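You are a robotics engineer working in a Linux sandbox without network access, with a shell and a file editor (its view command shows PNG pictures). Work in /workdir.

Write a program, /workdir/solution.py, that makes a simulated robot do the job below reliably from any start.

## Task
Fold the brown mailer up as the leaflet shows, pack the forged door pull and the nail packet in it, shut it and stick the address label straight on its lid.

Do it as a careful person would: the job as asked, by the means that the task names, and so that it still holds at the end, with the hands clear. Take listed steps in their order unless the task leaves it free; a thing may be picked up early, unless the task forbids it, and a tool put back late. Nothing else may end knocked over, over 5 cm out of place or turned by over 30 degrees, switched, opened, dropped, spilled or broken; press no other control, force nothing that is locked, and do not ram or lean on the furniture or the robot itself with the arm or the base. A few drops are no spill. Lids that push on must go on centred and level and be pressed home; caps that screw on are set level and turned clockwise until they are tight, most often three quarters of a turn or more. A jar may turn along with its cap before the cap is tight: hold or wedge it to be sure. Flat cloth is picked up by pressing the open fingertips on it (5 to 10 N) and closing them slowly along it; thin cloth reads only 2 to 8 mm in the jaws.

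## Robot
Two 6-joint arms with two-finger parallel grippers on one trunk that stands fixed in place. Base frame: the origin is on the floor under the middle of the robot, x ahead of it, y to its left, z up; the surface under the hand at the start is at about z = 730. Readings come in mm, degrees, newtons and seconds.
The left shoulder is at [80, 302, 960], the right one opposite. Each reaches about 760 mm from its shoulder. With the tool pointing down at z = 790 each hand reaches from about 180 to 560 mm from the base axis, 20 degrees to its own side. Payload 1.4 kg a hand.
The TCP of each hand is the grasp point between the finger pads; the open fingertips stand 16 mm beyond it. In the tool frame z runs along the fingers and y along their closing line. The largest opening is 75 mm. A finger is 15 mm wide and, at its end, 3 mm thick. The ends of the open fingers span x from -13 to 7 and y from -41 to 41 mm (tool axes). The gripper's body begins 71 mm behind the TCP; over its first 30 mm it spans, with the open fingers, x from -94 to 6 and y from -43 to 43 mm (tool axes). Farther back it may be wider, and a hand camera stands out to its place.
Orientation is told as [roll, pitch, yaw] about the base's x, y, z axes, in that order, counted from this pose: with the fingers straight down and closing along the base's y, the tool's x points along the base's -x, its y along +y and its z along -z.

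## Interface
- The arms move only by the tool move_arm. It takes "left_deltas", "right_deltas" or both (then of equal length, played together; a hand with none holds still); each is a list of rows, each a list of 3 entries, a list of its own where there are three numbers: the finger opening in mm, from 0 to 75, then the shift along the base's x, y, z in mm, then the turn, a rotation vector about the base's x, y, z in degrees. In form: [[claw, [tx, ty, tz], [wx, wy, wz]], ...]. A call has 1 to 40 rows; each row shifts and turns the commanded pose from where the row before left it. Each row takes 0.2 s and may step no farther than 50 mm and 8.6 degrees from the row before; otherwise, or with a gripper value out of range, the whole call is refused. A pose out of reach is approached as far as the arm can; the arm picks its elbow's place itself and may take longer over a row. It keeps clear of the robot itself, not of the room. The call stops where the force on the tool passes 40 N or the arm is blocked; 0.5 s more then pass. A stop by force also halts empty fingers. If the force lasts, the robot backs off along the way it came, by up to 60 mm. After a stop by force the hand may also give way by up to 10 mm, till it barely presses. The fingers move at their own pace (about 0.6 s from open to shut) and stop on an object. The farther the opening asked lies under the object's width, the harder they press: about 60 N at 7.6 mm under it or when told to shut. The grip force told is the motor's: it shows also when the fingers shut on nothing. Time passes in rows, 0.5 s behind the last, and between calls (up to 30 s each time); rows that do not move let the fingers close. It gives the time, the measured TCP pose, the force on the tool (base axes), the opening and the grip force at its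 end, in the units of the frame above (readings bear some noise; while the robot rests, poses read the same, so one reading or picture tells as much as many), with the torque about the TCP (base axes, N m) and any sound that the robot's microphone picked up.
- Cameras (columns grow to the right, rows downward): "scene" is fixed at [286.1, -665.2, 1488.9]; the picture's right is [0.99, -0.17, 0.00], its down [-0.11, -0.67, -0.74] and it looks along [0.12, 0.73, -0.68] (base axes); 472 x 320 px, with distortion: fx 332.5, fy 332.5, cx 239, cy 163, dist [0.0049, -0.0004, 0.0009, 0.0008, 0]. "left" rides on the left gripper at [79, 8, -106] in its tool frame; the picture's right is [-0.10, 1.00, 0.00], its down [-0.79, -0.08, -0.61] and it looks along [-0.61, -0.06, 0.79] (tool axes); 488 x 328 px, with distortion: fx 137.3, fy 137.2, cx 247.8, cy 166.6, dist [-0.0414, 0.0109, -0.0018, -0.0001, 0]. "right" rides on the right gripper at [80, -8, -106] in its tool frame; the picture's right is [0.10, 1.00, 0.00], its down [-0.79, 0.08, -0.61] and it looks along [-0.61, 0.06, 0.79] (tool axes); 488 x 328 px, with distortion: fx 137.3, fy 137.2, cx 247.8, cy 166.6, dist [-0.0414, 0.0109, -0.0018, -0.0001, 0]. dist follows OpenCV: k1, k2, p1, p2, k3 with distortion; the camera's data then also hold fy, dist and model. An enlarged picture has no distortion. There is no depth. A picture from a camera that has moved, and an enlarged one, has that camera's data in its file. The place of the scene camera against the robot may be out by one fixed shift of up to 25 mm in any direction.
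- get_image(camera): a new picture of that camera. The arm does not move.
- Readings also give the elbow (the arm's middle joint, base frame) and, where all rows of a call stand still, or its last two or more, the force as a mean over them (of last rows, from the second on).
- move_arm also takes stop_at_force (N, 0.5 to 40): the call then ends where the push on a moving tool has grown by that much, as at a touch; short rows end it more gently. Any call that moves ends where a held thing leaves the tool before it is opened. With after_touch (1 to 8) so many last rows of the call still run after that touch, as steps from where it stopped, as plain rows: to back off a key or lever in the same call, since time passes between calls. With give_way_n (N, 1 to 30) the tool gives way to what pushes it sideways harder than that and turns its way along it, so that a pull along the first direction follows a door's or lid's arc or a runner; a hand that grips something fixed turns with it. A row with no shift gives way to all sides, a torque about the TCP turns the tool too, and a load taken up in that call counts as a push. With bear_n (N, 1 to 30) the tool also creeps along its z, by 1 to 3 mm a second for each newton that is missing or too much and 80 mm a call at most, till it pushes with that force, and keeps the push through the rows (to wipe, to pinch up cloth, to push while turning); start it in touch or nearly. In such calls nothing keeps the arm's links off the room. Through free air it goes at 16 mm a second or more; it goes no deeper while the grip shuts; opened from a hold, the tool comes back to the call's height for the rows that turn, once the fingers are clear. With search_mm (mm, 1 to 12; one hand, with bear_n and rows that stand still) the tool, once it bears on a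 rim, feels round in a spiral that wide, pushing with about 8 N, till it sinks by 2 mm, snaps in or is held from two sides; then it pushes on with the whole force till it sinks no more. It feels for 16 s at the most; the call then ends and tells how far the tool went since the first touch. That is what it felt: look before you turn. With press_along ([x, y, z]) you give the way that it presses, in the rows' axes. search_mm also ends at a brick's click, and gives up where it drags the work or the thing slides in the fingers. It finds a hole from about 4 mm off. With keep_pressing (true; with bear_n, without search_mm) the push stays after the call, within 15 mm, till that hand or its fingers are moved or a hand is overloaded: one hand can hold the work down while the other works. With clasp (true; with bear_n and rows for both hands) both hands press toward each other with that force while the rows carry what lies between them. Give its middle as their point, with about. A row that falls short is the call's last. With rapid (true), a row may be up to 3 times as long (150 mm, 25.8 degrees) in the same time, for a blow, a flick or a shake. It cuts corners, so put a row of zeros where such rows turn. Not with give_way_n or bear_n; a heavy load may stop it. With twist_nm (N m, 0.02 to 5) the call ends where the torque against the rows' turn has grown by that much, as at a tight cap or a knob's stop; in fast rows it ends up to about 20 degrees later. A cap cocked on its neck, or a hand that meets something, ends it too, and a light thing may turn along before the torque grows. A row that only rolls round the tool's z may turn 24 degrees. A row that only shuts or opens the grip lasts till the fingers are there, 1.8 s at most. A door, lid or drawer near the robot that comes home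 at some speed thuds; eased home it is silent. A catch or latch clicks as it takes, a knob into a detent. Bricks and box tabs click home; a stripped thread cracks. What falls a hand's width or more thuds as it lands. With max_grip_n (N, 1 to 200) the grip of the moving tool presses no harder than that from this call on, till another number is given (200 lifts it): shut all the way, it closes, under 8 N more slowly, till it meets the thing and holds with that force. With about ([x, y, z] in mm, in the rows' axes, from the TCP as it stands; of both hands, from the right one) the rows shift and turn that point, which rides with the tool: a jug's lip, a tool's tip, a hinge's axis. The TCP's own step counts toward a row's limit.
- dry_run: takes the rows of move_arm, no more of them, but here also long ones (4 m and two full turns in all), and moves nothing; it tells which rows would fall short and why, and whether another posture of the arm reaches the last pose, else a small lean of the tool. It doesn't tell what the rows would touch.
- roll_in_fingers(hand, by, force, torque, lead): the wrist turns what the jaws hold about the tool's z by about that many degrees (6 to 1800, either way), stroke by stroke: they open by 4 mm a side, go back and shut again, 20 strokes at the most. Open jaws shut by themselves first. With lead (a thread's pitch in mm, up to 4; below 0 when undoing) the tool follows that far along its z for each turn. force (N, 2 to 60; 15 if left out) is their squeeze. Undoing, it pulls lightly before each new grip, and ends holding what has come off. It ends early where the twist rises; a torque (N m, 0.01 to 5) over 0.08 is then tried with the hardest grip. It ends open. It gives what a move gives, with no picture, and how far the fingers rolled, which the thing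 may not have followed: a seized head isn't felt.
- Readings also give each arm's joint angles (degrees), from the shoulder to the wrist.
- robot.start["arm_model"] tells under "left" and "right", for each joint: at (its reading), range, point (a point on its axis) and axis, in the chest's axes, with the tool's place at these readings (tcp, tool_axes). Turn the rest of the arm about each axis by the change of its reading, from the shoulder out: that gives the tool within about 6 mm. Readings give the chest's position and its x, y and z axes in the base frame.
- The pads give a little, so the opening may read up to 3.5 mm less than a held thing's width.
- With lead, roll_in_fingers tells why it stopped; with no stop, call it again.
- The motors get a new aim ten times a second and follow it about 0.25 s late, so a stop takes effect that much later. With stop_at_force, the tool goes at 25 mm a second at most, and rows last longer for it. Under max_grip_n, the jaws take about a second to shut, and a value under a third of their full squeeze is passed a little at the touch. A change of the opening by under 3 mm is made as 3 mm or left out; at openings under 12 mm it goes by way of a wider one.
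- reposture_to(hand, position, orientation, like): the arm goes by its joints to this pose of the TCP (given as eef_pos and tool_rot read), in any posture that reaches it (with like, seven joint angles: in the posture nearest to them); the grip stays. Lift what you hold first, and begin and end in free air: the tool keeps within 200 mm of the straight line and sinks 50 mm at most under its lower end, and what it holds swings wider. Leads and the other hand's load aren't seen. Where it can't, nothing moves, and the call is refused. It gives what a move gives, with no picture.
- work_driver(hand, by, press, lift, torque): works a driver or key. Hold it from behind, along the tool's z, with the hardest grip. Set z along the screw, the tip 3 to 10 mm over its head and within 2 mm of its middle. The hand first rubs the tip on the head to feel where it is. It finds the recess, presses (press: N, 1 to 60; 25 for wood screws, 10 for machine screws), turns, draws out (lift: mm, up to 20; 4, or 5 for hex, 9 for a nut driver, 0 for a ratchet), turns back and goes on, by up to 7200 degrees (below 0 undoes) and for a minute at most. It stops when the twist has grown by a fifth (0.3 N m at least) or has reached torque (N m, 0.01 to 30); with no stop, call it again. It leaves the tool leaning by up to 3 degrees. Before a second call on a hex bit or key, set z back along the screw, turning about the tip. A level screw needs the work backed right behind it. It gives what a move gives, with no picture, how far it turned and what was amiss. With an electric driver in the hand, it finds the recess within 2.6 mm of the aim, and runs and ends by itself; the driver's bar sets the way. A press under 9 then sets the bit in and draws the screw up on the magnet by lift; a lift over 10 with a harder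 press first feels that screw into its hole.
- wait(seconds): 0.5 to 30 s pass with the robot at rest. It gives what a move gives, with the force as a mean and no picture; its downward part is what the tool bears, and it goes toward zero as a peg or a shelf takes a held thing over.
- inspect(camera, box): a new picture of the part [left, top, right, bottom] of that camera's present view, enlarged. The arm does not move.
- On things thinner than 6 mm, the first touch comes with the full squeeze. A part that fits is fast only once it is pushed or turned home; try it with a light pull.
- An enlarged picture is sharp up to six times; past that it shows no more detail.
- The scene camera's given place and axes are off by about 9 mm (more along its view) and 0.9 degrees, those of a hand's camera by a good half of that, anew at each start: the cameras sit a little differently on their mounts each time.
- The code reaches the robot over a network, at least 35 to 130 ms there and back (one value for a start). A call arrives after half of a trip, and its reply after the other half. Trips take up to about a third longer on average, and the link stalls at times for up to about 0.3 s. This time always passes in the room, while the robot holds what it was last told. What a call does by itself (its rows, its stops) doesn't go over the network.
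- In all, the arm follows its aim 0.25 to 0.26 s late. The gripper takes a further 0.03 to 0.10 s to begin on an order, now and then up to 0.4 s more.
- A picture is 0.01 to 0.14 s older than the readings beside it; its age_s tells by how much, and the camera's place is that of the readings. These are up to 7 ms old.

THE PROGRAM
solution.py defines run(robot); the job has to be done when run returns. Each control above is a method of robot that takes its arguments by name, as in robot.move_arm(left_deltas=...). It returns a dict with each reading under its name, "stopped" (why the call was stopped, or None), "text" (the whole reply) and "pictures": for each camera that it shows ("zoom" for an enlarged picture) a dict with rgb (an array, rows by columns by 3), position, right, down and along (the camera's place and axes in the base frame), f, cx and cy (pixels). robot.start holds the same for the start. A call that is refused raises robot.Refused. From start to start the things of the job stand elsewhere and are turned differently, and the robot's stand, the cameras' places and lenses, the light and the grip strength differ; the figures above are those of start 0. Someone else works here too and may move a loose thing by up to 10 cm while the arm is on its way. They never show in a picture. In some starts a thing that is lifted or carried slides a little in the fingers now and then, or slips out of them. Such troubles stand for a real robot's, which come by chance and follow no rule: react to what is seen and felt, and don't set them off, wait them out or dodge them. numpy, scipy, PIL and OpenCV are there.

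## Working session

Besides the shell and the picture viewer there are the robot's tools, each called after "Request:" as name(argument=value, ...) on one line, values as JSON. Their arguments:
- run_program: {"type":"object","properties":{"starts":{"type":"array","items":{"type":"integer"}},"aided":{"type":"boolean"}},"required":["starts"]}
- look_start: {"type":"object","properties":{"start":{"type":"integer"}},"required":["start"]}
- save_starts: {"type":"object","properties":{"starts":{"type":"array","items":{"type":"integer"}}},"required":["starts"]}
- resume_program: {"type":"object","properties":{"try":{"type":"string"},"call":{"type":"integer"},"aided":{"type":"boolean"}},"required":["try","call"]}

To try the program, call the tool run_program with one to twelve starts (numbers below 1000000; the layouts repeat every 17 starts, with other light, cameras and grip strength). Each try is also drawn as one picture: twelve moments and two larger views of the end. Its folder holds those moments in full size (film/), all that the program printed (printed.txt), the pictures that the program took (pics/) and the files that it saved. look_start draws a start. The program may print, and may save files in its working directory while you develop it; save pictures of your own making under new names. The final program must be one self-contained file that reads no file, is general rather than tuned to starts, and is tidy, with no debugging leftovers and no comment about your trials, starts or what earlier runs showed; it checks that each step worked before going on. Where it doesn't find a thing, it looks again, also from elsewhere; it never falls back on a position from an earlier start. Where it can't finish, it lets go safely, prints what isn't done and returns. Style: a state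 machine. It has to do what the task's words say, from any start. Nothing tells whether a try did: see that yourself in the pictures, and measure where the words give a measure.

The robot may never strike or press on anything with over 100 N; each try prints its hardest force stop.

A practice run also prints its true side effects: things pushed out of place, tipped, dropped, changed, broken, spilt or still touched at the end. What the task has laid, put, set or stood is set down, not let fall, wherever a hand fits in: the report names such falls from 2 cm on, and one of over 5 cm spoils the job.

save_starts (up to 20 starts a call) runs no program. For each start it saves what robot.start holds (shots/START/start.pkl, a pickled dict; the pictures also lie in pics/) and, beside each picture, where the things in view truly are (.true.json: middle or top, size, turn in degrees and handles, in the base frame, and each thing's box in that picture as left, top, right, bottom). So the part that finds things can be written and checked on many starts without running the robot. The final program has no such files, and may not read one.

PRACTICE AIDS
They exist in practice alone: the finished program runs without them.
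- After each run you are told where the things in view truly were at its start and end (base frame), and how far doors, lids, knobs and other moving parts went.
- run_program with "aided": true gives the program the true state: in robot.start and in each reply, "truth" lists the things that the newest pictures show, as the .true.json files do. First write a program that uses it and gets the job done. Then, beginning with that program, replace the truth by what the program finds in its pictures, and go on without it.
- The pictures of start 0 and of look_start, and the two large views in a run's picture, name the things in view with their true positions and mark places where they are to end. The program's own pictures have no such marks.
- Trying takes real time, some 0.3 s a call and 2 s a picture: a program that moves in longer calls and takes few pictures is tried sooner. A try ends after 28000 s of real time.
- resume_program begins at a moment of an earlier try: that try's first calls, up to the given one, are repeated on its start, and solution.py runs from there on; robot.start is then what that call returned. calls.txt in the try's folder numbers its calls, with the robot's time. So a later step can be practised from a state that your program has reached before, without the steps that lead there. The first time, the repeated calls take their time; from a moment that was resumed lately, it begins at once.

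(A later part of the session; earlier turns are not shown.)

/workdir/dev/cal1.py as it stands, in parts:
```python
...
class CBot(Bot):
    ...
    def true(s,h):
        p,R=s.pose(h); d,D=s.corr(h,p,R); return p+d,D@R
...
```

View /workdir/v/m.png

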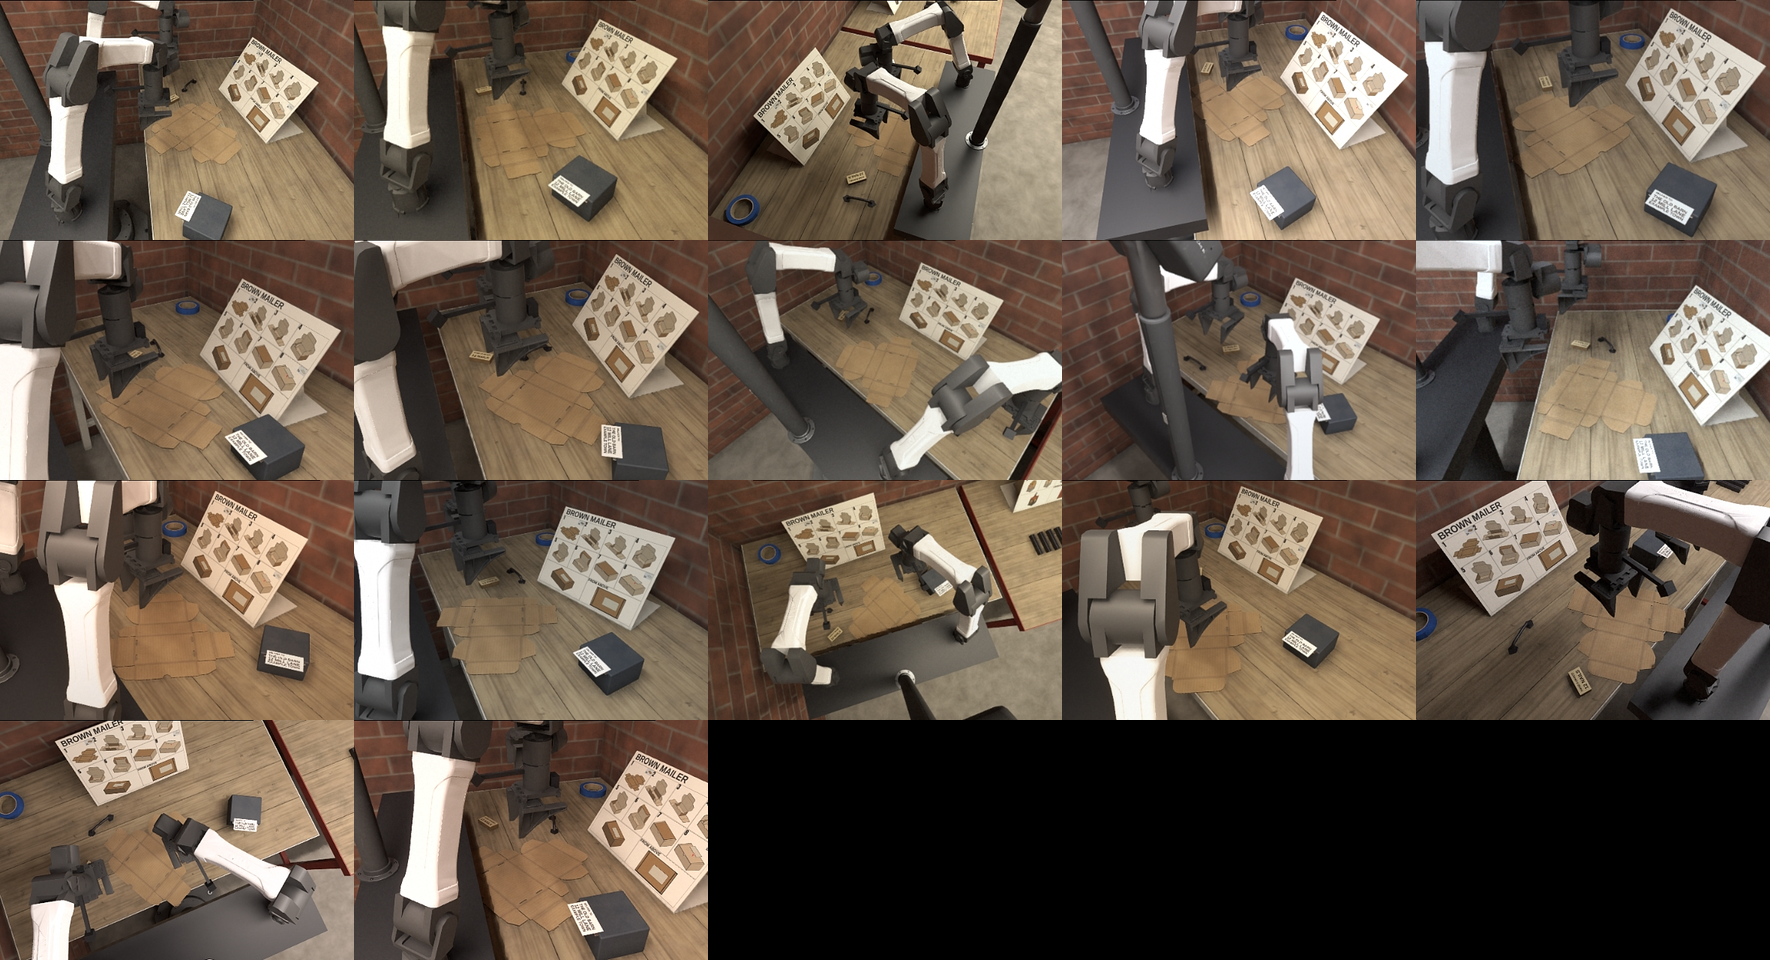

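```bash
cd /workdir; python3 - <<'E'
import pickle,json,numpy as np
np.set_printoptions(precision=0,suppress=True,linewidth=200)
for n in range(17):
    s=pickle.load(open(f'shots/{n}/start.pkl','rb')); T={}
    for c in['scene','left','right']:
        for t in json.load(open(f'shots/{n}/pics/000_{c}.true.json'))['things']: T[t['name']]=t
    f=lambda k:(f"{T[k]['centre'][0]:.0f},{T[k]['centre'][1]:.0f},{T[k]['yaw']:.0f}" if k in T else '-')
    print(n,'ch',np.array(s['chest position']),'sh',np.array(s['arm_model']['left']['point'][0]),np.array(s['left_eef_pos']),np.array(s['right_eef_pos']),'z',T['brown mailer']['centre'][2],'box',f('brown mailer'),'pull',f('forged door pull'),'pack',f('nail packet'),'lab',f('address label'),'leaf',f('mailer leaflet'),[ (k,f(k)) for k in T if 'tape' in k])
print(s.keys()); print({k:v for k,v in s['pictures']['left'].items() if k!='rgb'}); print([t for t in T.values() if 'leaflet' in t['name']])
E
python3 dev/lay.py >/dev/null
```

```text
0 ch [ -0.   0. 960.] sh [ 60. 300. -41.] [360. 338. 945.] [272. -41. 945.] z 731.0 box 461,122,-144 pull 532,425,-133 pack 419,307,31 lab 386,-305,-126 leaf - []
1 ch [  0.  -0. 960.] sh [ 60. 300. -41.] [353. 270. 979.] [273. -39. 946.] z 731.0 box 318,23,-88 pull 439,331,76 pack 279,331,-167 lab 395,-313,-60 leaf - []
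2 ch [ -0.   0. 960.] sh [ 60. 300. -41.] [302. 144. 982.] [322. -89. 946.] z 731.0 box 252,-10,-93 pull 330,336,-174 pack 375,252,37 lab 425,-362,-61 leaf - []
3 ch [ -0.  -0. 960.] sh [ 60. 300. -41.] [ 307.  251. 1010.] [273. -35. 946.] z 731.0 box 288,43,-64 pull 370,337,-66 pack 246,305,-113 lab 319,-396,-69 leaf - []
4 ch [ -0.   0. 960.] sh [ 60. 300. -41.] [230. 493. 995.] [ 319. -100.  977.] z 731.0 box 369,25,23 pull 491,333,137 pack 337,338,-90 lab 462,-334,-55 leaf - []
5 ch [ -0.  -0. 960.] sh [ 60. 300. -41.] [206. 516. 988.] [274.  -8. 946.] z 731.0 box 426,94,-66 pull 587,400,-101 pack 478,374,28 lab 506,-196,-92 leaf - []
6 ch [  0.   0. 960.] sh [ 60. 300. -41.] [355. 178. 946.] [ 293. -160. 1023.] z 731.0 box 431,-50,-57 pull 513,173,11 pack 330,217,-38 lab 514,-289,-121 leaf - []
7 ch [ -0.   0. 960.] sh [ 60. 300. -41.] [331. 217. 946.] [ 363. -469.  944.] z 731.0 box 405,13,25 pull 584,340,-150 pack 480,441,16 lab 334,-326,-96 leaf - []
8 ch [ -0.   0. 960.] sh [ 60. 300. -41.] [ 300.  260. 1017.] [273.  19. 946.] z 731.0 box 382,119,-60 pull 339,445,-83 pack 511,391,145 lab 451,-119,-123 leaf - []
9 ch [  0.  -0. 960.] sh [ 60. 300. -41.] [351. 303. 946.] [269. -58. 976.] z 731.0 box 415,78,-111 pull 519,365,118 pack 407,354,157 lab 586,-218,-87 leaf - []
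10 ch [  0.  -0. 960.] sh [ 60. 300. -41.] [316. 113. 946.] [263. -75. 983.] z 731.0 box 349,-67,-31 pull 459,312,134 pack 305,314,-96 lab 534,-330,-53 leaf - []
11 ch [ -0.   0. 960.] sh [ 60. 300. -41.] [314. 241. 993.] [272. -24. 991.] z 731.0 box 388,97,155 pull 546,308,96 pack 429,301,3 lab 494,-269,-87 leaf - []
12 ch [ -0.   0. 960.] sh [ 60. 300. -41.] [340. 206. 945.] [ 366. -150.  946.] z 731.0 box 306,-54,27 pull 383,319,81 pack 246,270,-62 lab 302,-328,-72 leaf - []
13 ch [  0.  -0. 960.] sh [ 60. 300. -41.] [385. 351. 946.] [273. -26. 946.] z 731.0 box 439,127,141 pull 475,286,-7 pack 590,365,-127 lab 559,-179,-87 leaf - []
14 ch [  0.   0. 960.] sh [ 60. 300. -41.] [ 288.  318. 1015.] [273.  14. 946.] z 731.0 box 369,156,27 pull 553,464,-70 pack 312,448,-19 lab 395,-119,-87 leaf - []
15 ch [  0.   0. 960.] sh [ 60. 300. -41.] [330. 220. 974.] [324. -86. 946.] z 731.0 box 375,75,-153 pull 609,189,-71 pack 448,273,-142 lab 373,-343,-118 leaf - []
16 ch [ -0.   0. 960.] sh [ 60. 300. -41.] [322. 232. 995.] [271. -28. 946.] z 731.0 box 261,25,-63 pull 476,294,-105 pack 251,351,-64 lab 367,-215,-92 leaf - []
dict_keys(['stopped', 'text', 't', 'left_eef_pos', 'left_tool_rot', 'left_wrist_force', 'left_moment', 'left_gripper_width', 'left_grip_force', 'left_joint angles', 'left_elbow', 'right_eef_pos', 'right_tool_rot', 'right_wrist_force', 'right_moment', 'right_gripper_width', 'right_grip_force', 'right_joint angles', 'right_elbow', 'chest position', 'chest axes', 'pictures', 'arm_model'])
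{'position': array([ 242.,  240., 1101.]), 'right': array([0., 1., 0.]), 'down': array([ 1., -0.,  1.]), 'along': array([ 1., -0., -1.]), 'f': 137.3, 'cx': 247.8, 'cy': 166.6, 'fy': 137.2, 'dist': array([-0.,  0., -0., -0.,  0.]), 'model': 'radial', 'age_s': 0.104}
[]
```

View /workdir/v/a.png

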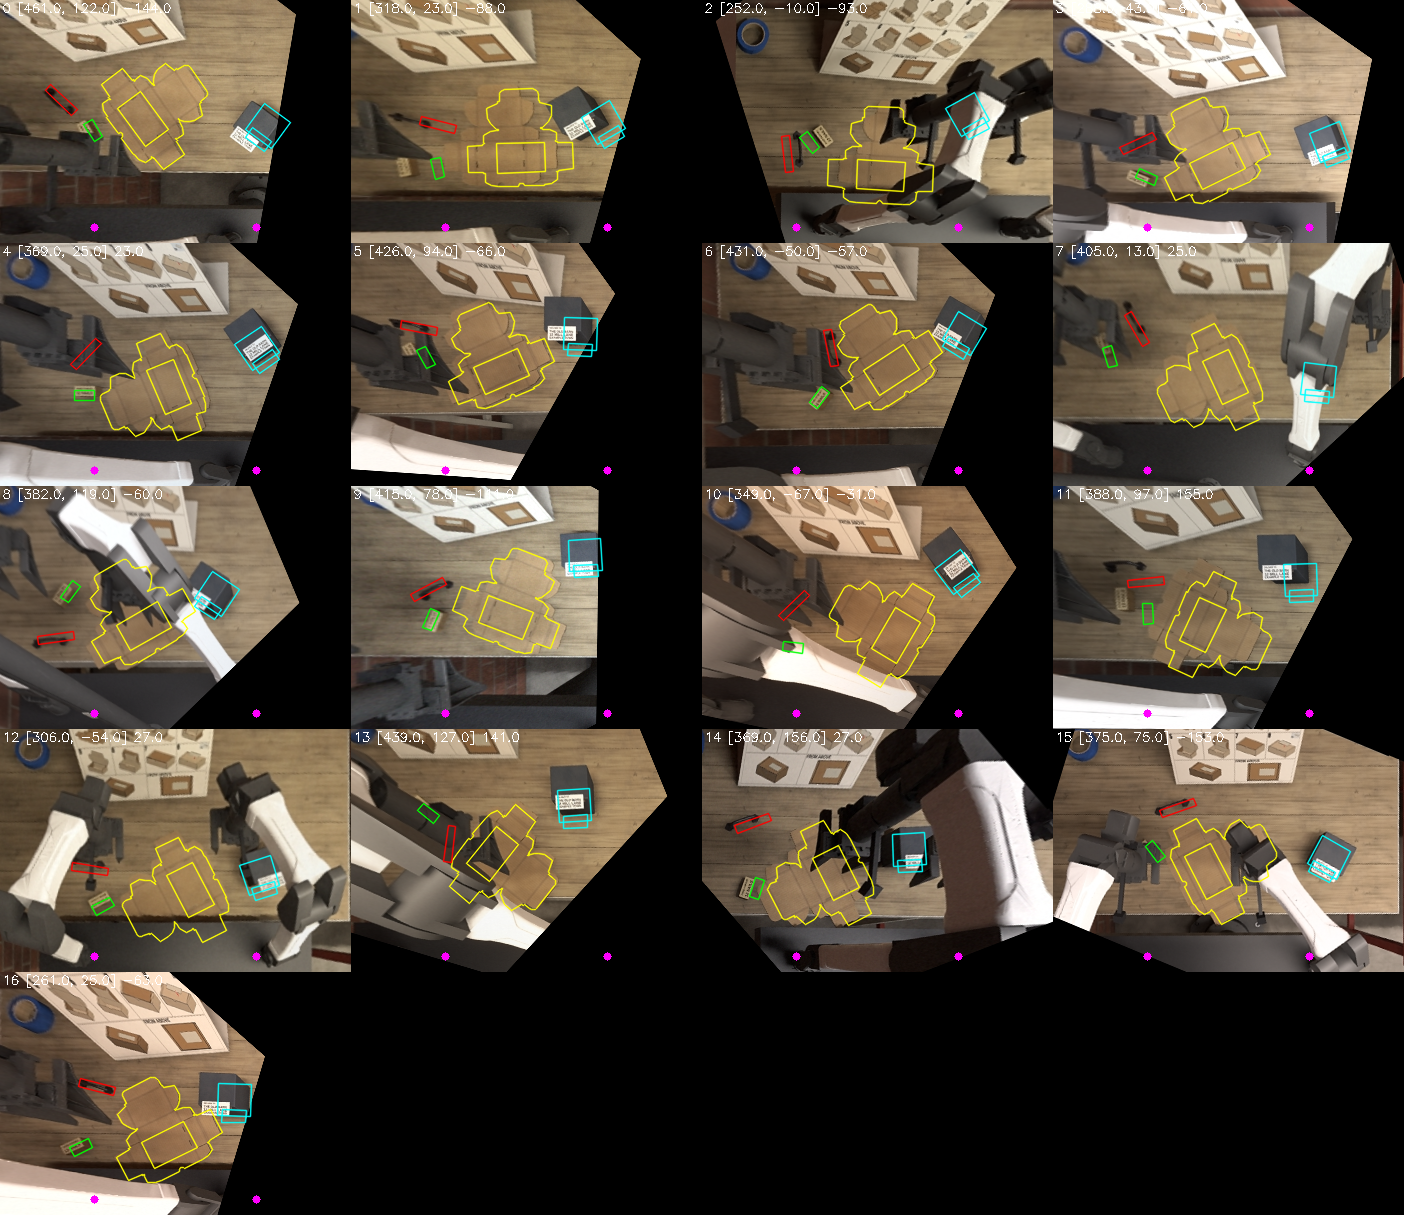

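```bash
cd /workdir; python3 - <<'E'
import pickle,numpy as np
np.set_printoptions(precision=3,suppress=True,linewidth=200)
for n in range(0,17,2):
    s=pickle.load(open(f'shots/{n}/start.pkl','rb')); print(n,[(p['rgb'].shape[:2],p['f'],p.get('model'),p.get('dist')) for c,p in s['pictures'].items() if c!='right'])
L=pickle.load(open('runs/071_start9/log.pkl','rb'))
for l in L[:3]: print(l['cam'],l['pic']['rgb'].shape,{k:v for k,v in l['pic'].items() if k!='rgb'})
m=s['arm_model']['left']; print({k:np.array(v) for k,v in m.items()})
E
grep -n "def proj" -A12 dev/base.py; python3 dev/t7.py 2>&1 | grep -v "^\[" | cut -c1-330
```

```text
0 [((320, 472), 332.5, 'radial', array([ 0.005, -0.   ,  0.001,  0.001,  0.   ])), ((328, 488), 137.3, 'radial', array([-0.041,  0.011, -0.002, -0.   ,  0.   ]))]
2 [((320, 472), 396.0, 'radial', array([ 0.005, -0.   ,  0.001,  0.001,  0.   ])), ((328, 488), 137.3, 'radial', array([-0.041,  0.011, -0.002, -0.   ,  0.   ]))]
4 [((320, 472), 430.4, 'radial', array([ 0.005, -0.   ,  0.001,  0.001,  0.   ])), ((328, 488), 137.3, 'radial', array([-0.041,  0.011, -0.002, -0.   ,  0.   ]))]
6 [((320, 472), 430.4, 'radial', array([ 0.005, -0.   ,  0.001,  0.001,  0.   ])), ((328, 488), 137.3, 'radial', array([-0.041,  0.011, -0.002, -0.   ,  0.   ]))]
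8 [((320, 472), 430.4, 'radial', array([ 0.005, -0.   ,  0.001,  0.001,  0.   ])), ((328, 488), 137.3, 'radial', array([-0.041,  0.011, -0.002, -0.   ,  0.   ]))]
10 [((320, 472), 430.4, 'radial', array([ 0.005, -0.   ,  0.001,  0.001,  0.   ])), ((328, 488), 137.3, 'radial', array([-0.041,  0.011, -0.002, -0.   ,  0.   ]))]
12 [((320, 472), 254.3, 'radial', array([ 0.005, -0.   ,  0.001,  0.001,  0.   ])), ((328, 488), 137.3, 'radial', array([-0.041,  0.011, -0.002, -0.   ,  0.   ]))]
14 [((320, 472), 367.6, 'radial', array([ 0.005, -0.   ,  0.001,  0.001,  0.   ])), ((328, 488), 137.3, 'radial', array([-0.041,  0.011, -0.002, -0.   ,  0.   ]))]
16 [((320, 472), 427.2, 'radial', array([ 0.005, -0.   ,  0.001,  0.001,  0.   ])), ((328, 488), 137.3, 'radial', array([-0.041,  0.011, -0.002, -0.   ,  0.   ]))]
scene (319, 472, 3) {'position': array([ 457. , -592.2, 1343.4]), 'right': array([ 1.   , -0.011,  0.   ]), 'down': array([-0.006, -0.607, -0.794]), 'along': array([ 0.009,  0.794, -0.607]), 'f': 994.4, 'cx': 332.4, 'cy': 91.9, 'age_s': 0.047}
scene (319, 472, 3) {'position': array([ 457. , -592.2, 1343.4]), 'right': array([ 1.   , -0.011,  0.   ]), 'down': array([-0.006, -0.607, -0.794]), 'along': array([ 0.009,  0.794, -0.607]), 'f': 1666.2, 'cx': 399.7, 'cy': 48.7, 'age_s': 0.056}
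right (327, 488, 3) {'position': array([230.8, -28.1, 869.8]), 'right': array([0.073, 0.453, 0.889]), 'down': array([ 0.305, -0.859,  0.412]), 'along': array([ 0.95 ,  0.24 , -0.201]), 'f': 325.2, 'cx': 248.4, 'cy': 235.8, 'age_s': 0.042}
{'at': array([12.74,  8.65,  0.  , 91.78, 79.13, 90.02, 12.24]), 'range': array([[-148.,  173.],
       [ -88.,  118.],
       [   0.,    0.],
       [   2.,  175.],
       [ -88.,   88.],
       [   2.,  178.],
       [-118.,  118.]]), 'point': array([[ 60. , 300. , -40.9],
       [ 79.5, 295.6,   0. ],
       [ 79.5, 295.6,   0. ],
       [118.2, 286.8, 261. ],
       [363.9, 231.3, 275.6],
       [402.9, 222.5, 201.9],
       [364.7, 231.1, 166.3]]), 'axis': array([[ 0.   ,  0.   , -1.   ],
       [ 0.221,  0.975,  0.   ],
       [ 0.   ,  0.   ,  0.   ],
       [ 0.221,  0.975,  0.   ],
       [ 0.221,  0.975,  0.   ],
       [ 0.975, -0.221,  0.008],
       [-0.007,  0.001,  1.   ]]), 'slides': array([False, False, False, False, False, False, False]), 'tcp': array([321.7, 231.3,  35. ]), 'tool_axes': array([[-1.   ,  0.009, -0.007],
       [ 0.009,  1.   , -0.001],
       [ 0.007, -0.001, -1.   ]])}
79:def proj(p,X):
80-    d=X-p['position']; z=d@p['along']; x=(d@p['right'])/z; y=(d@p['down'])/z
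81-    if 'dist' in p:
82-        k1,k2,p1,p2,k3=p['dist']; r2=x*x+y*y; g=1+r2*(k1+r2*(k2+r2*k3))
83-        x,y=x*g+2*p1*x*y+p2*(r2+2*x*x),y*g+p1*(r2+2*y*y)+2*p2*x*y
84-    return np.stack([p['cx']+p['f']*x,p['cy']+p.get('fy',p['f'])*y],-1)
85-def run(robot):
86-    b=globals().get("CBot",Bot)(robot)
87-    try: exp(b)
88-    except SystemExit: print('ABORT')
89-    finally: pickle.dump(LOG,open('log.pkl','wb'))
005_start1 left apex [-44.44  -1.5   40.45   0.  ]
   204 rms [0.97 1.06 0.9  0.23 0.23 0.19] off [ 0.31 -1.68  0.99 -4.63  1.35 -1.91] cam [-5.44  1.23  7.43 -0.56 -0.18  1.18] b [-10.84  -3.39   0.58] -0.6 sag [ 0.    0.08  0.06  0.46 -0.02  0.01] play [ 0.   -0.03  0.02  0.14  0.09  0.45]
005_start1 right apex [-40.1   -3.25  38.2   -3.25]
   107 rms [0.67 0.65 0.41 0.18 0.14 0.16] off [ 0.72 -1.01 -0.14 -2.85  1.55  0.27] cam [ 1.69  0.83  0.58  0.07 -0.1  -0.3 ] b [-7.61 -0.87 -0.3 ] -1.6 sag [-0.    0.04  0.18  0.17  0.23  0.01] play [ 0.   -0.02 -0.    0.14 -0.01  0.58]
005_start9 left apex [-46.76  -1.75  42.91  -1.25]
   280 rms [0.73 1.72 1.09 1.03 0.32 0.14] off [-0.38 -1.21  0.26  1.38 -0.67 -0.44] cam [-8.78  0.85 14.63 -0.12  0.11  0.27] b [ 9.51  0.1  -0.29] -4.7 sag [-0.    0.05  0.21  0.22 -0.01  0.01] play [-0.   -0.02  0.    0.14  0.07  0.74]
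005_start9 right apex [-33.91   1.5   46.98   2.  ]
   181 rms [0.63 0.95 1.   0.22 0.22 0.23] off [ 0.16 -1.27  0.43 -0.29  0.56 -2.98] cam [-3.6  -5.42  2.86  0.29 -0.55 -0.29] b [2.6  1.83 0.06] -4.2 sag [0.   0.04 0.12 0.36 0.02 0.01] play [-0.   -0.02  0.01  0.09  0.08  1.28]
```

```bash
cd /workdir; ls; ls src dev; wc -l src/* dev/*.py; cat b
```

```text
b
dev
mk
mont.py
pics
pv
rect.py
runs
shots
solution.py
src
start0
v
dev:
base.py
cal1.py
clear.py
e1.py
e10.py
e2.py
e3.py
e4.py
e5.py
e6.py
e7.py
e8.py
e9.py
flat.py
fr.py
g1.py
g2.py
g3.py
h.py
kin.py
lay.py
mock.py
mock2.py
t1.py
t2.py
t3.py
t4.py
t5.py
t6.py
t7.py
x_job.py
x_job_ok.py
x_job_old1.py
x_job_old2.py
y1.py

src:
a_math.py
b_arm.py
c_rig.py
d_mailer.py
    95 src/a_math.py
   105 src/b_arm.py
    95 src/c_rig.py
    43 src/d_mailer.py
    89 dev/base.py
    51 dev/cal1.py
    34 dev/clear.py
    11 dev/e1.py
    18 dev/e10.py
    11 dev/e2.py
    13 dev/e3.py
    26 dev/e4.py
    14 dev/e5.py
    30 dev/e6.py
    41 dev/e7.py
    14 dev/e8.py
    11 dev/e9.py
    55 dev/flat.py
    52 dev/fr.py
    23 dev/g1.py
    16 dev/g2.py
    24 dev/g3.py
    72 dev/h.py
    30 dev/kin.py
    30 dev/lay.py
    34 dev/mock.py
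    50 dev/mock2.py
    19 dev/t1.py
     9 dev/t2.py
    16 dev/t3.py
    31 dev/t4.py
    24 dev/t5.py
    41 dev/t6.py
    41 dev/t7.py
   360 dev/x_job.py
   360 dev/x_job_ok.py
   189 dev/x_job_old1.py
   200 dev/x_job_old2.py
     7 dev/y1.py
  2384 total
#!/bin/bash
# ./b [RUN CALL] ; env STOP=state
cd /workdir; cat ${SRC:-src/a_math.py src/b_arm.py src/c_rig.py src/d_mailer.py dev/x_job.py} dev/h.py > solution.py
if [ -n "$1" ]; then echo "RESUME=('$1',$2)" >> solution.py; else echo "RESUME=None" >> solution.py; fi
echo "STOP='$STOP'" >> solution.py; python3 -m pyflakes solution.py 2>/dev/null | head; python3 -c "import ast;ast.parse(open('solution.py').read())"
```

```bash
cd /workdir; cat src/a_math.py src/b_arm.py
```

```text
from collections import namedtuple

import cv2
import numpy as np
from scipy.spatial.transform import Rotation

TABLE = 730.0
HANDS = ('left', 'right')
OTHER = {'left': 'right', 'right': 'left'}
SIDE = {'left': 1, 'right': -1}
UP = np.array([0.0, 0.0, 1.0])
DOWN = np.diag([-1.0, 1.0, -1.0])


class Trouble(Exception):
    """A step did not go as it should."""


def vec(*values):
    return np.array(values, float)


def norm(v):
    return np.linalg.norm(v, axis=-1)


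def unit(v):
    return v / np.maximum(norm(v), 1e-9)[..., None]


def sin(degrees):
    return np.sin(np.radians(degrees))


def cos(degrees):
    return np.cos(np.radians(degrees))


def wrap(degrees):
    return (degrees + 180.0) % 360.0 - 180.0


def azimuth(v):
    return np.degrees(np.arctan2(v[..., 1], v[..., 0]))


def turn(rotvec):
    """Rotation matrix of a rotation vector in degrees."""
    return cv2.Rodrigues(np.radians(np.asarray(rotvec, float)))[0]


def turn_of(R):
    """Rotation vector, in degrees, of a rotation matrix."""
    return Rotation.from_matrix(R).as_rotvec(degrees=True)


def Rx(a):
    return turn([a, 0, 0])


def Ry(a):
    return turn([0, a, 0])


def Rz(a):
    return turn([0, 0, a])


# A pose for one hand: the tool point `tip` is to be at p with the tool's axes R, pushing with `push` newtons.
Goal = namedtuple('Goal', 'p R claw tip push')


class Place:
    """A frame on the table. With mirror = -1 its x axis is reversed, so one plan serves both sides."""

    def __init__(self, xy, yaw, mirror=1):
        self.xy, self.yaw, self.mirror = vec(*xy[:2]), wrap(yaw), mirror
        self.origin = vec(*self.xy, TABLE)
        self.axes = Rz(yaw) * [mirror, 1, 1]

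    def mirrored(self, mirror):
        return Place(self.xy, self.yaw, mirror)

    def world(self, points):
        return np.asarray(points, float) @ self.axes.T + self.origin

    def local(self, points):
        return (np.asarray(points, float) - self.origin) @ self.axes

    def goal(self, at, lean=(0, 0), cam=0, claw=0, finger=(0, 0), push=(0, 0, 0)):
        """Fingertips at `at`, the wrist leaning toward +x and +y by `lean` degrees, the camera side toward
        the azimuth `cam`. With `finger`, the tip of the finger on that side is placed, not the middle."""
        R = self.axes @ Rx(-lean[1]) @ Ry(lean[0]) @ Rz(cam - 180) @ DOWN * [1, self.mirror, 1]
        which = np.sign(np.round(R[:, 1] @ self.axes @ vec(*finger, 0), 6))
        return Goal(self.world(at), R, claw, vec(1, which * claw / 2, 16), self.axes @ vec(*push))


# ---------------------------------------------------------------- arms

JOINTS = [0, 1, 3, 4, 5, 6]
JOINT_STIFFNESS = vec(250, 300, 300, 30, 25, 9)
FLEX = vec(0.05, 0.05, 0.15, 0.35, 0.35, 0.35)
# Balls (x, y, z, radius) that cover the gripper, in the tool frame.
GRIPPER = vec((1, 0, 12, 4), (-5, 0, -6, 12), (-15, 0, -28, 20), (-30, 0, -52, 24), (-70, 0, -56, 18),
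              (-8, 29, -84, 15), (-8, -29, -84, 15), (-80, 29, -84, 15), (-80, -29, -84, 15),
              (-44, 29, -84, 15), (-44, -29, -84, 15), (-43, 0, -115, 32), (35, 0, -125, 10), (86, 0, -122, 19))
ARM_RADII = vec(26, 33, 50, 34, 33)
RADII = np.r_[GRIPPER[:, 3], ARM_RADII]


class Arm:
    """Kinematics of one arm, and the map between its readings and where the tool truly is."""

    def __init__(self, start, hand):
        model = start['arm_model'][hand]
        chest, origin = np.array(start['chest axes']).T, np.array(start['chest position'])
        self.q0 = np.array(model['at'])[JOINTS]
        self.range = np.array(model['range'])[JOINTS]
        self.points = np.array(model['point'])[JOINTS] @ chest.T + origin
        self.axes = unit(np.array(model['axis'])[JOINTS] @ chest.T)
        self.p0 = chest @ model['tcp'] + origin
        self.R0 = Rotation.from_matrix(chest @ np.array(model['tool_axes']).T).as_matrix()
        P, A = self.points, self.axes
        wrist = P[4] + A[4] * ((P[5] - P[4]) @ A[4])
        self.shoulder = P[0]
        self.sense = np.sign(A[0, 2])
        self.lengths = norm((P[1] - P[0])[:2]), norm(P[2] - P[1]), norm(P[3] - P[2]), norm(wrist - P[3])
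        self.wrist = self.R0.T @ (wrist - self.p0)
        self.zero = np.zeros(6)
        self.zero = self.q0 - self.solve(self.p0, self.R0)[0]
        self.offset = np.zeros(6)
        self.sag = vec(0, 0, 0.3, 0.35, 0.15, 0)
        self.shift = np.zeros(3)
        self.yaw = 0.0

    def forward(self, q):
        """TCP, tool axes, joint axes and points on them."""
        R, t, axes, points = np.eye(3), np.zeros(3), [], []
        for axis, point, change in zip(self.axes, self.points, q - self.q0):
            axes.append(R @ axis)
            points.append(R @ point + t)
            step = turn(axis * change)
            t, R = t + R @ (point - step @ point), R @ step
        return R @ self.p0 + t, R @ self.R0, np.array(axes), np.array(points)

    def solve(self, p, R):
        """Joint angles, room to the nearest limit (about degrees) and covering balls, for any batch of poses."""
        r0, l1, l2, l3 = self.lengths
        wrist = p + R @ self.wrist
        out = unit((wrist - self.shoulder) * [1, 1, 0])
        z = R[..., 2]
        side = np.arcsin(np.clip((z * np.cross(UP, out)).sum(-1), -1, 1))
        pitch = np.arctan2((z * out).sum(-1), z[..., 2]) % (2 * np.pi)
        s, c = np.sin(pitch)[..., None], np.cos(pitch)[..., None]
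        knuckle, across = wrist - l3 * (s * out + c * UP), s * UP - c * out
        root = vec(*self.shoulder[:2], self.points[1, 2]) + r0 * out
        span = knuckle - root
        slack = l1 + l2 - norm(span)
        length = np.minimum(norm(span), l1 + l2 - 1e-6)
        bend = np.arccos(np.clip((length ** 2 - l1 ** 2 - l2 ** 2) / (2 * l1 * l2), -1, 1))
        lift = np.arctan2((span * out).sum(-1), span[..., 2]) - np.arcsin(np.minimum(l2 * np.sin(bend) / length, 1))
        roll = np.arctan2((R[..., 1] * across).sum(-1), -(R[..., 0] * across).sum(-1))
        q = np.degrees(np.stack([self.sense * np.radians(azimuth(out)), lift, bend, pitch - lift - bend,
                                 -self.sense * side, self.sense * roll], -1)) + self.zero
        room = np.minimum(np.minimum(q - self.range[:, 0], self.range[:, 1] - q).min(-1), 0.7 * slack)
        back = unit(root + l1 * (np.sin(lift)[..., None] * out + np.cos(lift)[..., None] * UP) - knuckle)
        links = np.stack([knuckle + 130 * back, knuckle + 70 * back, knuckle - 9 * back, wrist, wrist + 70 * across], -2)
        balls = np.concatenate([p[..., None, :] + GRIPPER[:, :3] @ np.swapaxes(R, -1, -2), links], -2)
        return q, room, balls

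    def loads(self, q):
        """TCP, tool axes, Jacobian (per degree) and gravity torques."""
        p, R, A, P = self.forward(q)
        masses = [(1, 1.3, (P[1] + P[2]) / 2), (2, 1.0, (P[2] + P[3]) / 2), (3, 0.45, P[4]), (4, 0.4, P[5]),
                  (5, 0.6, p + R @ [-43, 0, -90])]
        torque = np.zeros(6)
        for link, mass, centre in masses:
            torque[:link + 1] += (A * np.cross(centre - P, -9.81e-3 * mass * UP)).sum(1)[:link + 1]
        return p, R, np.vstack([np.radians(np.cross(A, p - P).T), A.T]), torque

    def truly(self, p, R, load=np.zeros(3)):
        """Where the tool is when it reads p, R and bears this load."""
        _, _, jacobian, torque = self.loads(self.solve(p, R)[0])
        error = jacobian @ (self.offset + self.sag * torque + FLEX * (np.degrees(jacobian[:3].T) @ load) / 1000)
        swing = np.cross(np.radians(self.yaw) * UP, p - [400, 0, 0])
        return p + error[:3] + self.shift + swing, turn(error[3:] + self.yaw * UP) @ R

    def reading(self, goal):
        """The pose to command for a goal."""
        p, R = goal.p - goal.R @ goal.tip, goal.R
        a, B = p, R
        for _ in range(3):
            got, axes = self.truly(a, B)
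            a, B = a + p - got, R @ axes.T @ B
        if goal.push.any():
            jacobian = self.loads(self.solve(a, B)[0])[2]
            lever = np.degrees(jacobian[:3].T) + np.cross(jacobian[3:].T, B @ goal.tip)
            give = jacobian @ np.degrees(lever @ goal.push / 1000 / JOINT_STIFFNESS)
            a, B = a + give[:3], turn(give[3:]) @ B
        return a, B
```

```bash
cd /workdir; cat src/c_rig.py src/d_mailer.py dev/h.py
```

```text
# ---------------------------------------------------------------- moving

class Rig:
    """Both arms, moved by goals."""

    def __init__(self, robot):
        self.robot, self.state = robot, robot.start
        self.arms = {h: Arm(robot.start, h) for h in HANDS}
        self.command = {h: self.read(h) for h in HANDS}
        self.claw = {h: float(np.clip(round(self.width(h)), 0, 75)) for h in HANDS}
        self.goal = {}

    def read(self, hand):
        angles = Rotation.from_euler('xyz', self.state[hand + '_tool_rot'], degrees=True)
        return vec(*self.state[hand + '_eef_pos']), angles.as_matrix() @ DOWN

    def pose(self, hand, loaded=False):
        return self.arms[hand].truly(*self.read(hand), self.force(hand) * loaded)

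    def tip(self, hand, loaded=False):
        p, R = self.pose(hand, loaded)
        return p + R @ self.goal[hand].tip

    def force(self, hand):
        return vec(*self.state[hand + '_wrist_force'])

    def width(self, hand):
        return self.state[hand + '_gripper_width']

    def rows(self, paths, speed, spin):
        """Cuts the paths, played together, into rows; gives the rows and the pose after each."""
        now = dict(self.command)
        rows, poses = {h: [] for h in paths}, {h: [] for h in paths}
        for i in range(max(map(len, paths.values()))):
            goals = {h: path[min(i, len(path) - 1)] for h, path in paths.items()}
            ends = {h: self.arms[h].reading(goal) for h, goal in goals.items()}
            steps = {h: (p - now[h][0], turn_of(R @ now[h][1].T)) for h, (p, R) in ends.items()}
            count = int(max(max(norm(d) / speed, norm(w) / spin) for d, w in steps.values())) + 1
            for h, (d, w) in steps.items():
                for k in range(1, count + 1):
                    rows[h].append([float(goals[h].claw), (d / count).tolist(), (w / count).tolist()])
                    poses[h].append((now[h][0] + d * k / count, turn(w * k / count) @ now[h][1]))
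                now[h] = ends[h]
        return rows, poses

    def move(self, paths, speed=30, spin=7, **options):
        """Plays a list of goals for each hand named; speed and spin are mm and degrees a row."""
        rows, poses = self.rows(paths, speed, spin)
        self.goal.update({h: path[-1] for h, path in paths.items()})
        for first in range(0, len(next(iter(rows.values()))), 40):
            part = slice(first, first + 40)
            self.state = self.robot.move_arm(**{h + '_deltas': rows[h][part] for h in paths}, **options)
            short = [f'{key} {self.state[key]}' for key in self.state if 'out of reach' in key]
            for h in paths:
                self.command[h], self.claw[h] = poses[h][part][-1], rows[h][part][-1][0]
            if self.state['stopped'] or short:
                self.command.update({h: self.read(h) for h in paths})
                raise Trouble(self.state['stopped'] or short[0])

    def go(self, hand, *goals, **options):
        self.move({hand: list(goals)}, **options)

    def follow(self, paths, speed=6, limit=18, every=2, again=1):
        """Plays paths against a load: after every few goals, the aim is moved by what the tips still lack."""
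        bias = {h: np.zeros(3) for h in paths}
        count = max(map(len, paths.values()))
        for first in [*range(0, count, every), *[count] * again]:
            part = {h: path[first:first + every] or path[-1:] for h, path in paths.items()}
            self.move({h: [g._replace(p=g.p + bias[h]) for g in goals] for h, goals in part.items()}, speed)
            for h, goals in part.items():
                total = bias[h] + 0.8 * (goals[-1].p - self.tip(h))
                bias[h] = total * min(1, limit / max(norm(total), 1e-6))

    def press(self, goals, force):
        """Lowers each hand from its goal till it bears with this force; gives how far each aim was lowered."""
        depth = {h: 0.0 for h in goals}
        for _ in range(10):
            self.move({h: [g._replace(p=g.p - depth[h] * UP)] for h, g in goals.items()}, speed=3)
            light = [h for h in goals if self.force(h)[2] < force]
            if not light:
                return depth
            for h in light:
                depth[h] += np.clip((force + 4 - self.force(h)[2]) / 4, 1.5, 2.5)
        raise Trouble('no surface under the fingers')

    def grip(self, hand, claw):
        self.goal[hand] = self.goal[hand]._replace(claw=claw)
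        self.claw[hand] = claw
        self.state = self.robot.move_arm(**{hand + '_deltas': [[float(claw), [0, 0, 0], [0, 0, 0]]] * 2})
        return self.width(hand)

    def wait(self, seconds):
        self.state = self.robot.wait(seconds=seconds)


# ---------------------------------------------------------------- the mailer

# In its own frame the blank lies flat, x along the long walls and y toward the lid.
# For each panel: the one it hangs on, the way it points, and how far out its hinge lies.
CARD = 2.6
HINGES = {'front': ('base', (0, -1), 54), 'back': ('base', (0, 1), 54),
          'lid': ('back', (0, 1), 105), 'tuck': ('lid', (0, 1), 209.5)}
for sign, mark in ((1, '+'), (-1, '-')):
    HINGES.update({name + mark: (parent, (sign, 0), distance) for name, parent, distance in (
        ('front ear', 'front', 85), ('back ear', 'back', 85), ('wing', 'lid', 77.3), ('outer', 'base', 88.2),
        ('top', 'outer' + mark, 139.4), ('inner', 'top' + mark, 146))})


def folded(panel, points, angles):
    """Where points of a panel, given on the flat blank with z from the card's middle, lie at these hinge angles."""
    points = np.array(points, float)
    while panel != 'base':
        parent, way, distance = HINGES[panel]
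        way = vec(*way, 0)
        points = (points - distance * way) @ turn(np.cross(way, UP) * angles.get(panel, 0)).T + distance * way
        panel = parent
    return points + CARD / 2 * UP


def both(half):
    return vec(*half, *[(-x, y) for x, y in half[::-1]])


PANELS = {'base': both([(88.2, -54), (88.2, 54)]),
          'front': both([(0, -94.3), (7.6, -97.4), (10.7, -105), (85, -105), (85, -54)]),
          'back': both([(85, 54), (85, 105)]),
          'lid': both([(77.3, 105), (77.3, 209.5)]),
          'tuck': both([(72.5, 209.5), (72.5, 233), (71, 241), (66.6, 247.4), (60, 251.8), (52.5, 253.3)])}
EAR = vec((85, 57.3), (131, 57.3), (134.7, 61), (134.7, 87), (110.5, 100.7), (85, 103))
for sign, mark in ((1, '+'), (-1, '-')):
    PANELS.update({name + mark: np.array(outline, float) * [sign, 1] for name, outline in (
        ('front ear', EAR * [1, -1]), ('back ear', EAR),
        ('wing', [(77.3, 107.3), (85, 109), (97.5, 118), (108, 132), (118.7, 151), (118.7, 187.5), (77.3, 201.5)]),
        ('outer', [(88.2, -55.3), (139.4, -55.3), (139.4, 55.3), (88.2, 55.3)]),
        ('top', [(139.4, -51.3), (146, -51), (146, 51), (139.4, 51.3)]),
        ('inner', [(146, -51), (195, -48), (195, 48), (146, 51)]))})


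# ================= dev harness (not part of the final program) =================
import pickle, traceback, os
np.set_printoptions(precision=1, suppress=True, linewidth=200)
def plain(o):
    if isinstance(o, tuple) and hasattr(o, '_fields'): return ('@t', type(o).__name__, [plain(v) for v in o])
    if isinstance(o, dict): return {k: plain(v) for k, v in o.items() if k not in ('pictures', 'truth')}
    if isinstance(o, (list, tuple)): return type(o)(plain(v) for v in o)
    if isinstance(o, Spy): return ('@r',)
    if type(o).__name__ in globals() and hasattr(o, '__dict__') and not isinstance(o, type):
        if type(o).__name__ == 'Rig' and plain.rig: return ('@rig',)
        if type(o).__name__ == 'Rig': plain.rig = True
        return ('@o', type(o).__name__, plain(o.__dict__))
    return o
def fancy(o, robot):
    if isinstance(o, tuple) and o and isinstance(o[0], str) and o[0].startswith('@'):
        if o[0] == '@r': return robot
        if o[0] == '@rig': return fancy.rig
        if o[0] == '@t': return globals()[o[1]](*[fancy(v, robot) for v in o[2]])
        x = object.__new__(globals()[o[1]])
        if o[1] == 'Rig': fancy.rig = x
        x.__dict__.update(fancy(o[2], robot)); return x
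    if isinstance(o, dict): return {k: fancy(v, robot) for k, v in o.items()}
    if isinstance(o, (list, tuple)): return type(o)(fancy(v, robot) for v in o)
    return o
class Spy:
    def __init__(s, robot):
        s.r = robot; s.start = robot.start; s.Refused = robot.Refused; s.n = 0; s.truth = {}; s.log = []; s.last = robot.start; s.tag = ''; s.note(robot.start)
    def note(s, r):
        for t in r.get('truth', []): s.truth[t['name'].replace('brown mailer ', '')] = t
    def __getattr__(s, name):
        f = getattr(s.r, name)
        def call(**k):
            s.n += 1; r = f(**k)
            if r.get('pictures'):
                s.note(r); s.log.append(dict(n=s.n, tag=s.tag, cam=k.get('camera'), pic=list(r['pictures'].values())[0], truth=r.get('truth'), all=dict(s.truth), state={a: b for a, b in s.last.items() if a not in ('pictures', 'truth', 'text', 'arm_model')}))
            elif 't' in r: s.last = r
            for a in r:
                if 'sound' in a or 'heard' in a or 'microphone' in a: print('   ~', s.n, a, r[a])
            return r
        return call
def say(job, tag, hand=None, place=None, cam='scene', half=200):
    spy = job.rig.robot; spy.tag = tag; o = ''
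    if cam == 'scene':
        p = spy.scene; X = vec(*spy.truth['brown mailer']['centre']) + [0, 0, 50] - p['position']; z = X @ p['along']
        w = p['f'] * half / z; H, W = p['rgb'].shape[:2]; h = w * H / W
        u = np.clip(p['cx'] + p['f'] * (X @ p['right']) / z, w, W - w); v = np.clip(p['cy'] + p['f'] * (X @ p['down']) / z, h, H - h)
        spy.inspect(camera='scene', box=[int(u - w), int(v - h), int(u + w), int(v + h)])
    elif cam: spy.get_image(camera=cam)
    m = spy.truth['brown mailer']; P = Place(m['centre'], m['yaw'], place.mirror if place else 1)
    for h in ([hand] if isinstance(hand, str) else hand or []): o += f" {h[0]}{P.local(job.rig.tip(h))}{np.round(P.local(job.rig.tip(h, True))).astype(int)} F{np.round(job.rig.force(h) @ P.axes).astype(int)} g{job.rig.width(h)}"
    print(f"#{spy.n} {spy.last['t']:.0f}s {tag}{o} |", ' '.join(f"{''.join(w[0] for w in n.split())}{t['now']:.0f}" for n, t in spy.truth.items() if 'now' in t and abs(t['now']) > 2.5 and not (abs(t['now'] - 90) < 2.5 and 'lid' != n and 'tuck' not in n)), [int(c) for c in m['centre']], int(m['yaw']), m['tilt'] or '')
def run(robot):
    spy = Spy(robot)
    try:
        if RESUME:
            ck = pickle.load(open(f'/workdir/runs/{RESUME[0]}/ck_{RESUME[1]}.pkl', 'rb')); job = fancy(ck['job'], spy); state = ck['state']
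            spy.n, spy.scene, spy.truth = ck['n'], ck['scene'], ck['truth']; spy.last = job.rig.state
            for f in os.listdir(f'/workdir/runs/{RESUME[0]}'):
                if f.startswith('ck_') and pickle.load(open(f'/workdir/runs/{RESUME[0]}/{f}', 'rb'))['n'] <= spy.n: open(f, 'wb').write(open(f'/workdir/runs/{RESUME[0]}/{f}', 'rb').read())
        else:
            spy.scene = robot.start['pictures']['scene']; job = Job(spy); state = job.FIRST
        while state and state != STOP:
            plain.rig = False; pickle.dump(dict(job=plain(job), state=state, n=spy.n, scene=spy.scene, truth=spy.truth), open(f'ck_{spy.n}.pkl', 'wb'))
            print(f'== {state} @{spy.n}'); spy.tag = state; state = job.step(state)
        plain.rig = False; pickle.dump(dict(job=plain(job), state=state, n=spy.n, scene=spy.scene, truth=spy.truth), open(f'ck_{spy.n}.pkl', 'wb')); print(f'== {state} @{spy.n}')
    except Exception as e:
        print(''.join(traceback.format_exception(e)[-4:]) if not isinstance(e, Trouble) else f'TROUBLE #{spy.n} {e} line {[f.lineno for f in traceback.extract_tb(e.__traceback__)]}')
        if isinstance(e, Trouble): say(job, 'end', list(job.rig.goal), Place((0, 0), 0, getattr(job, 'm', 1)))
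    finally:
        pickle.dump(spy.log, open('log.pkl', 'wb'))
```

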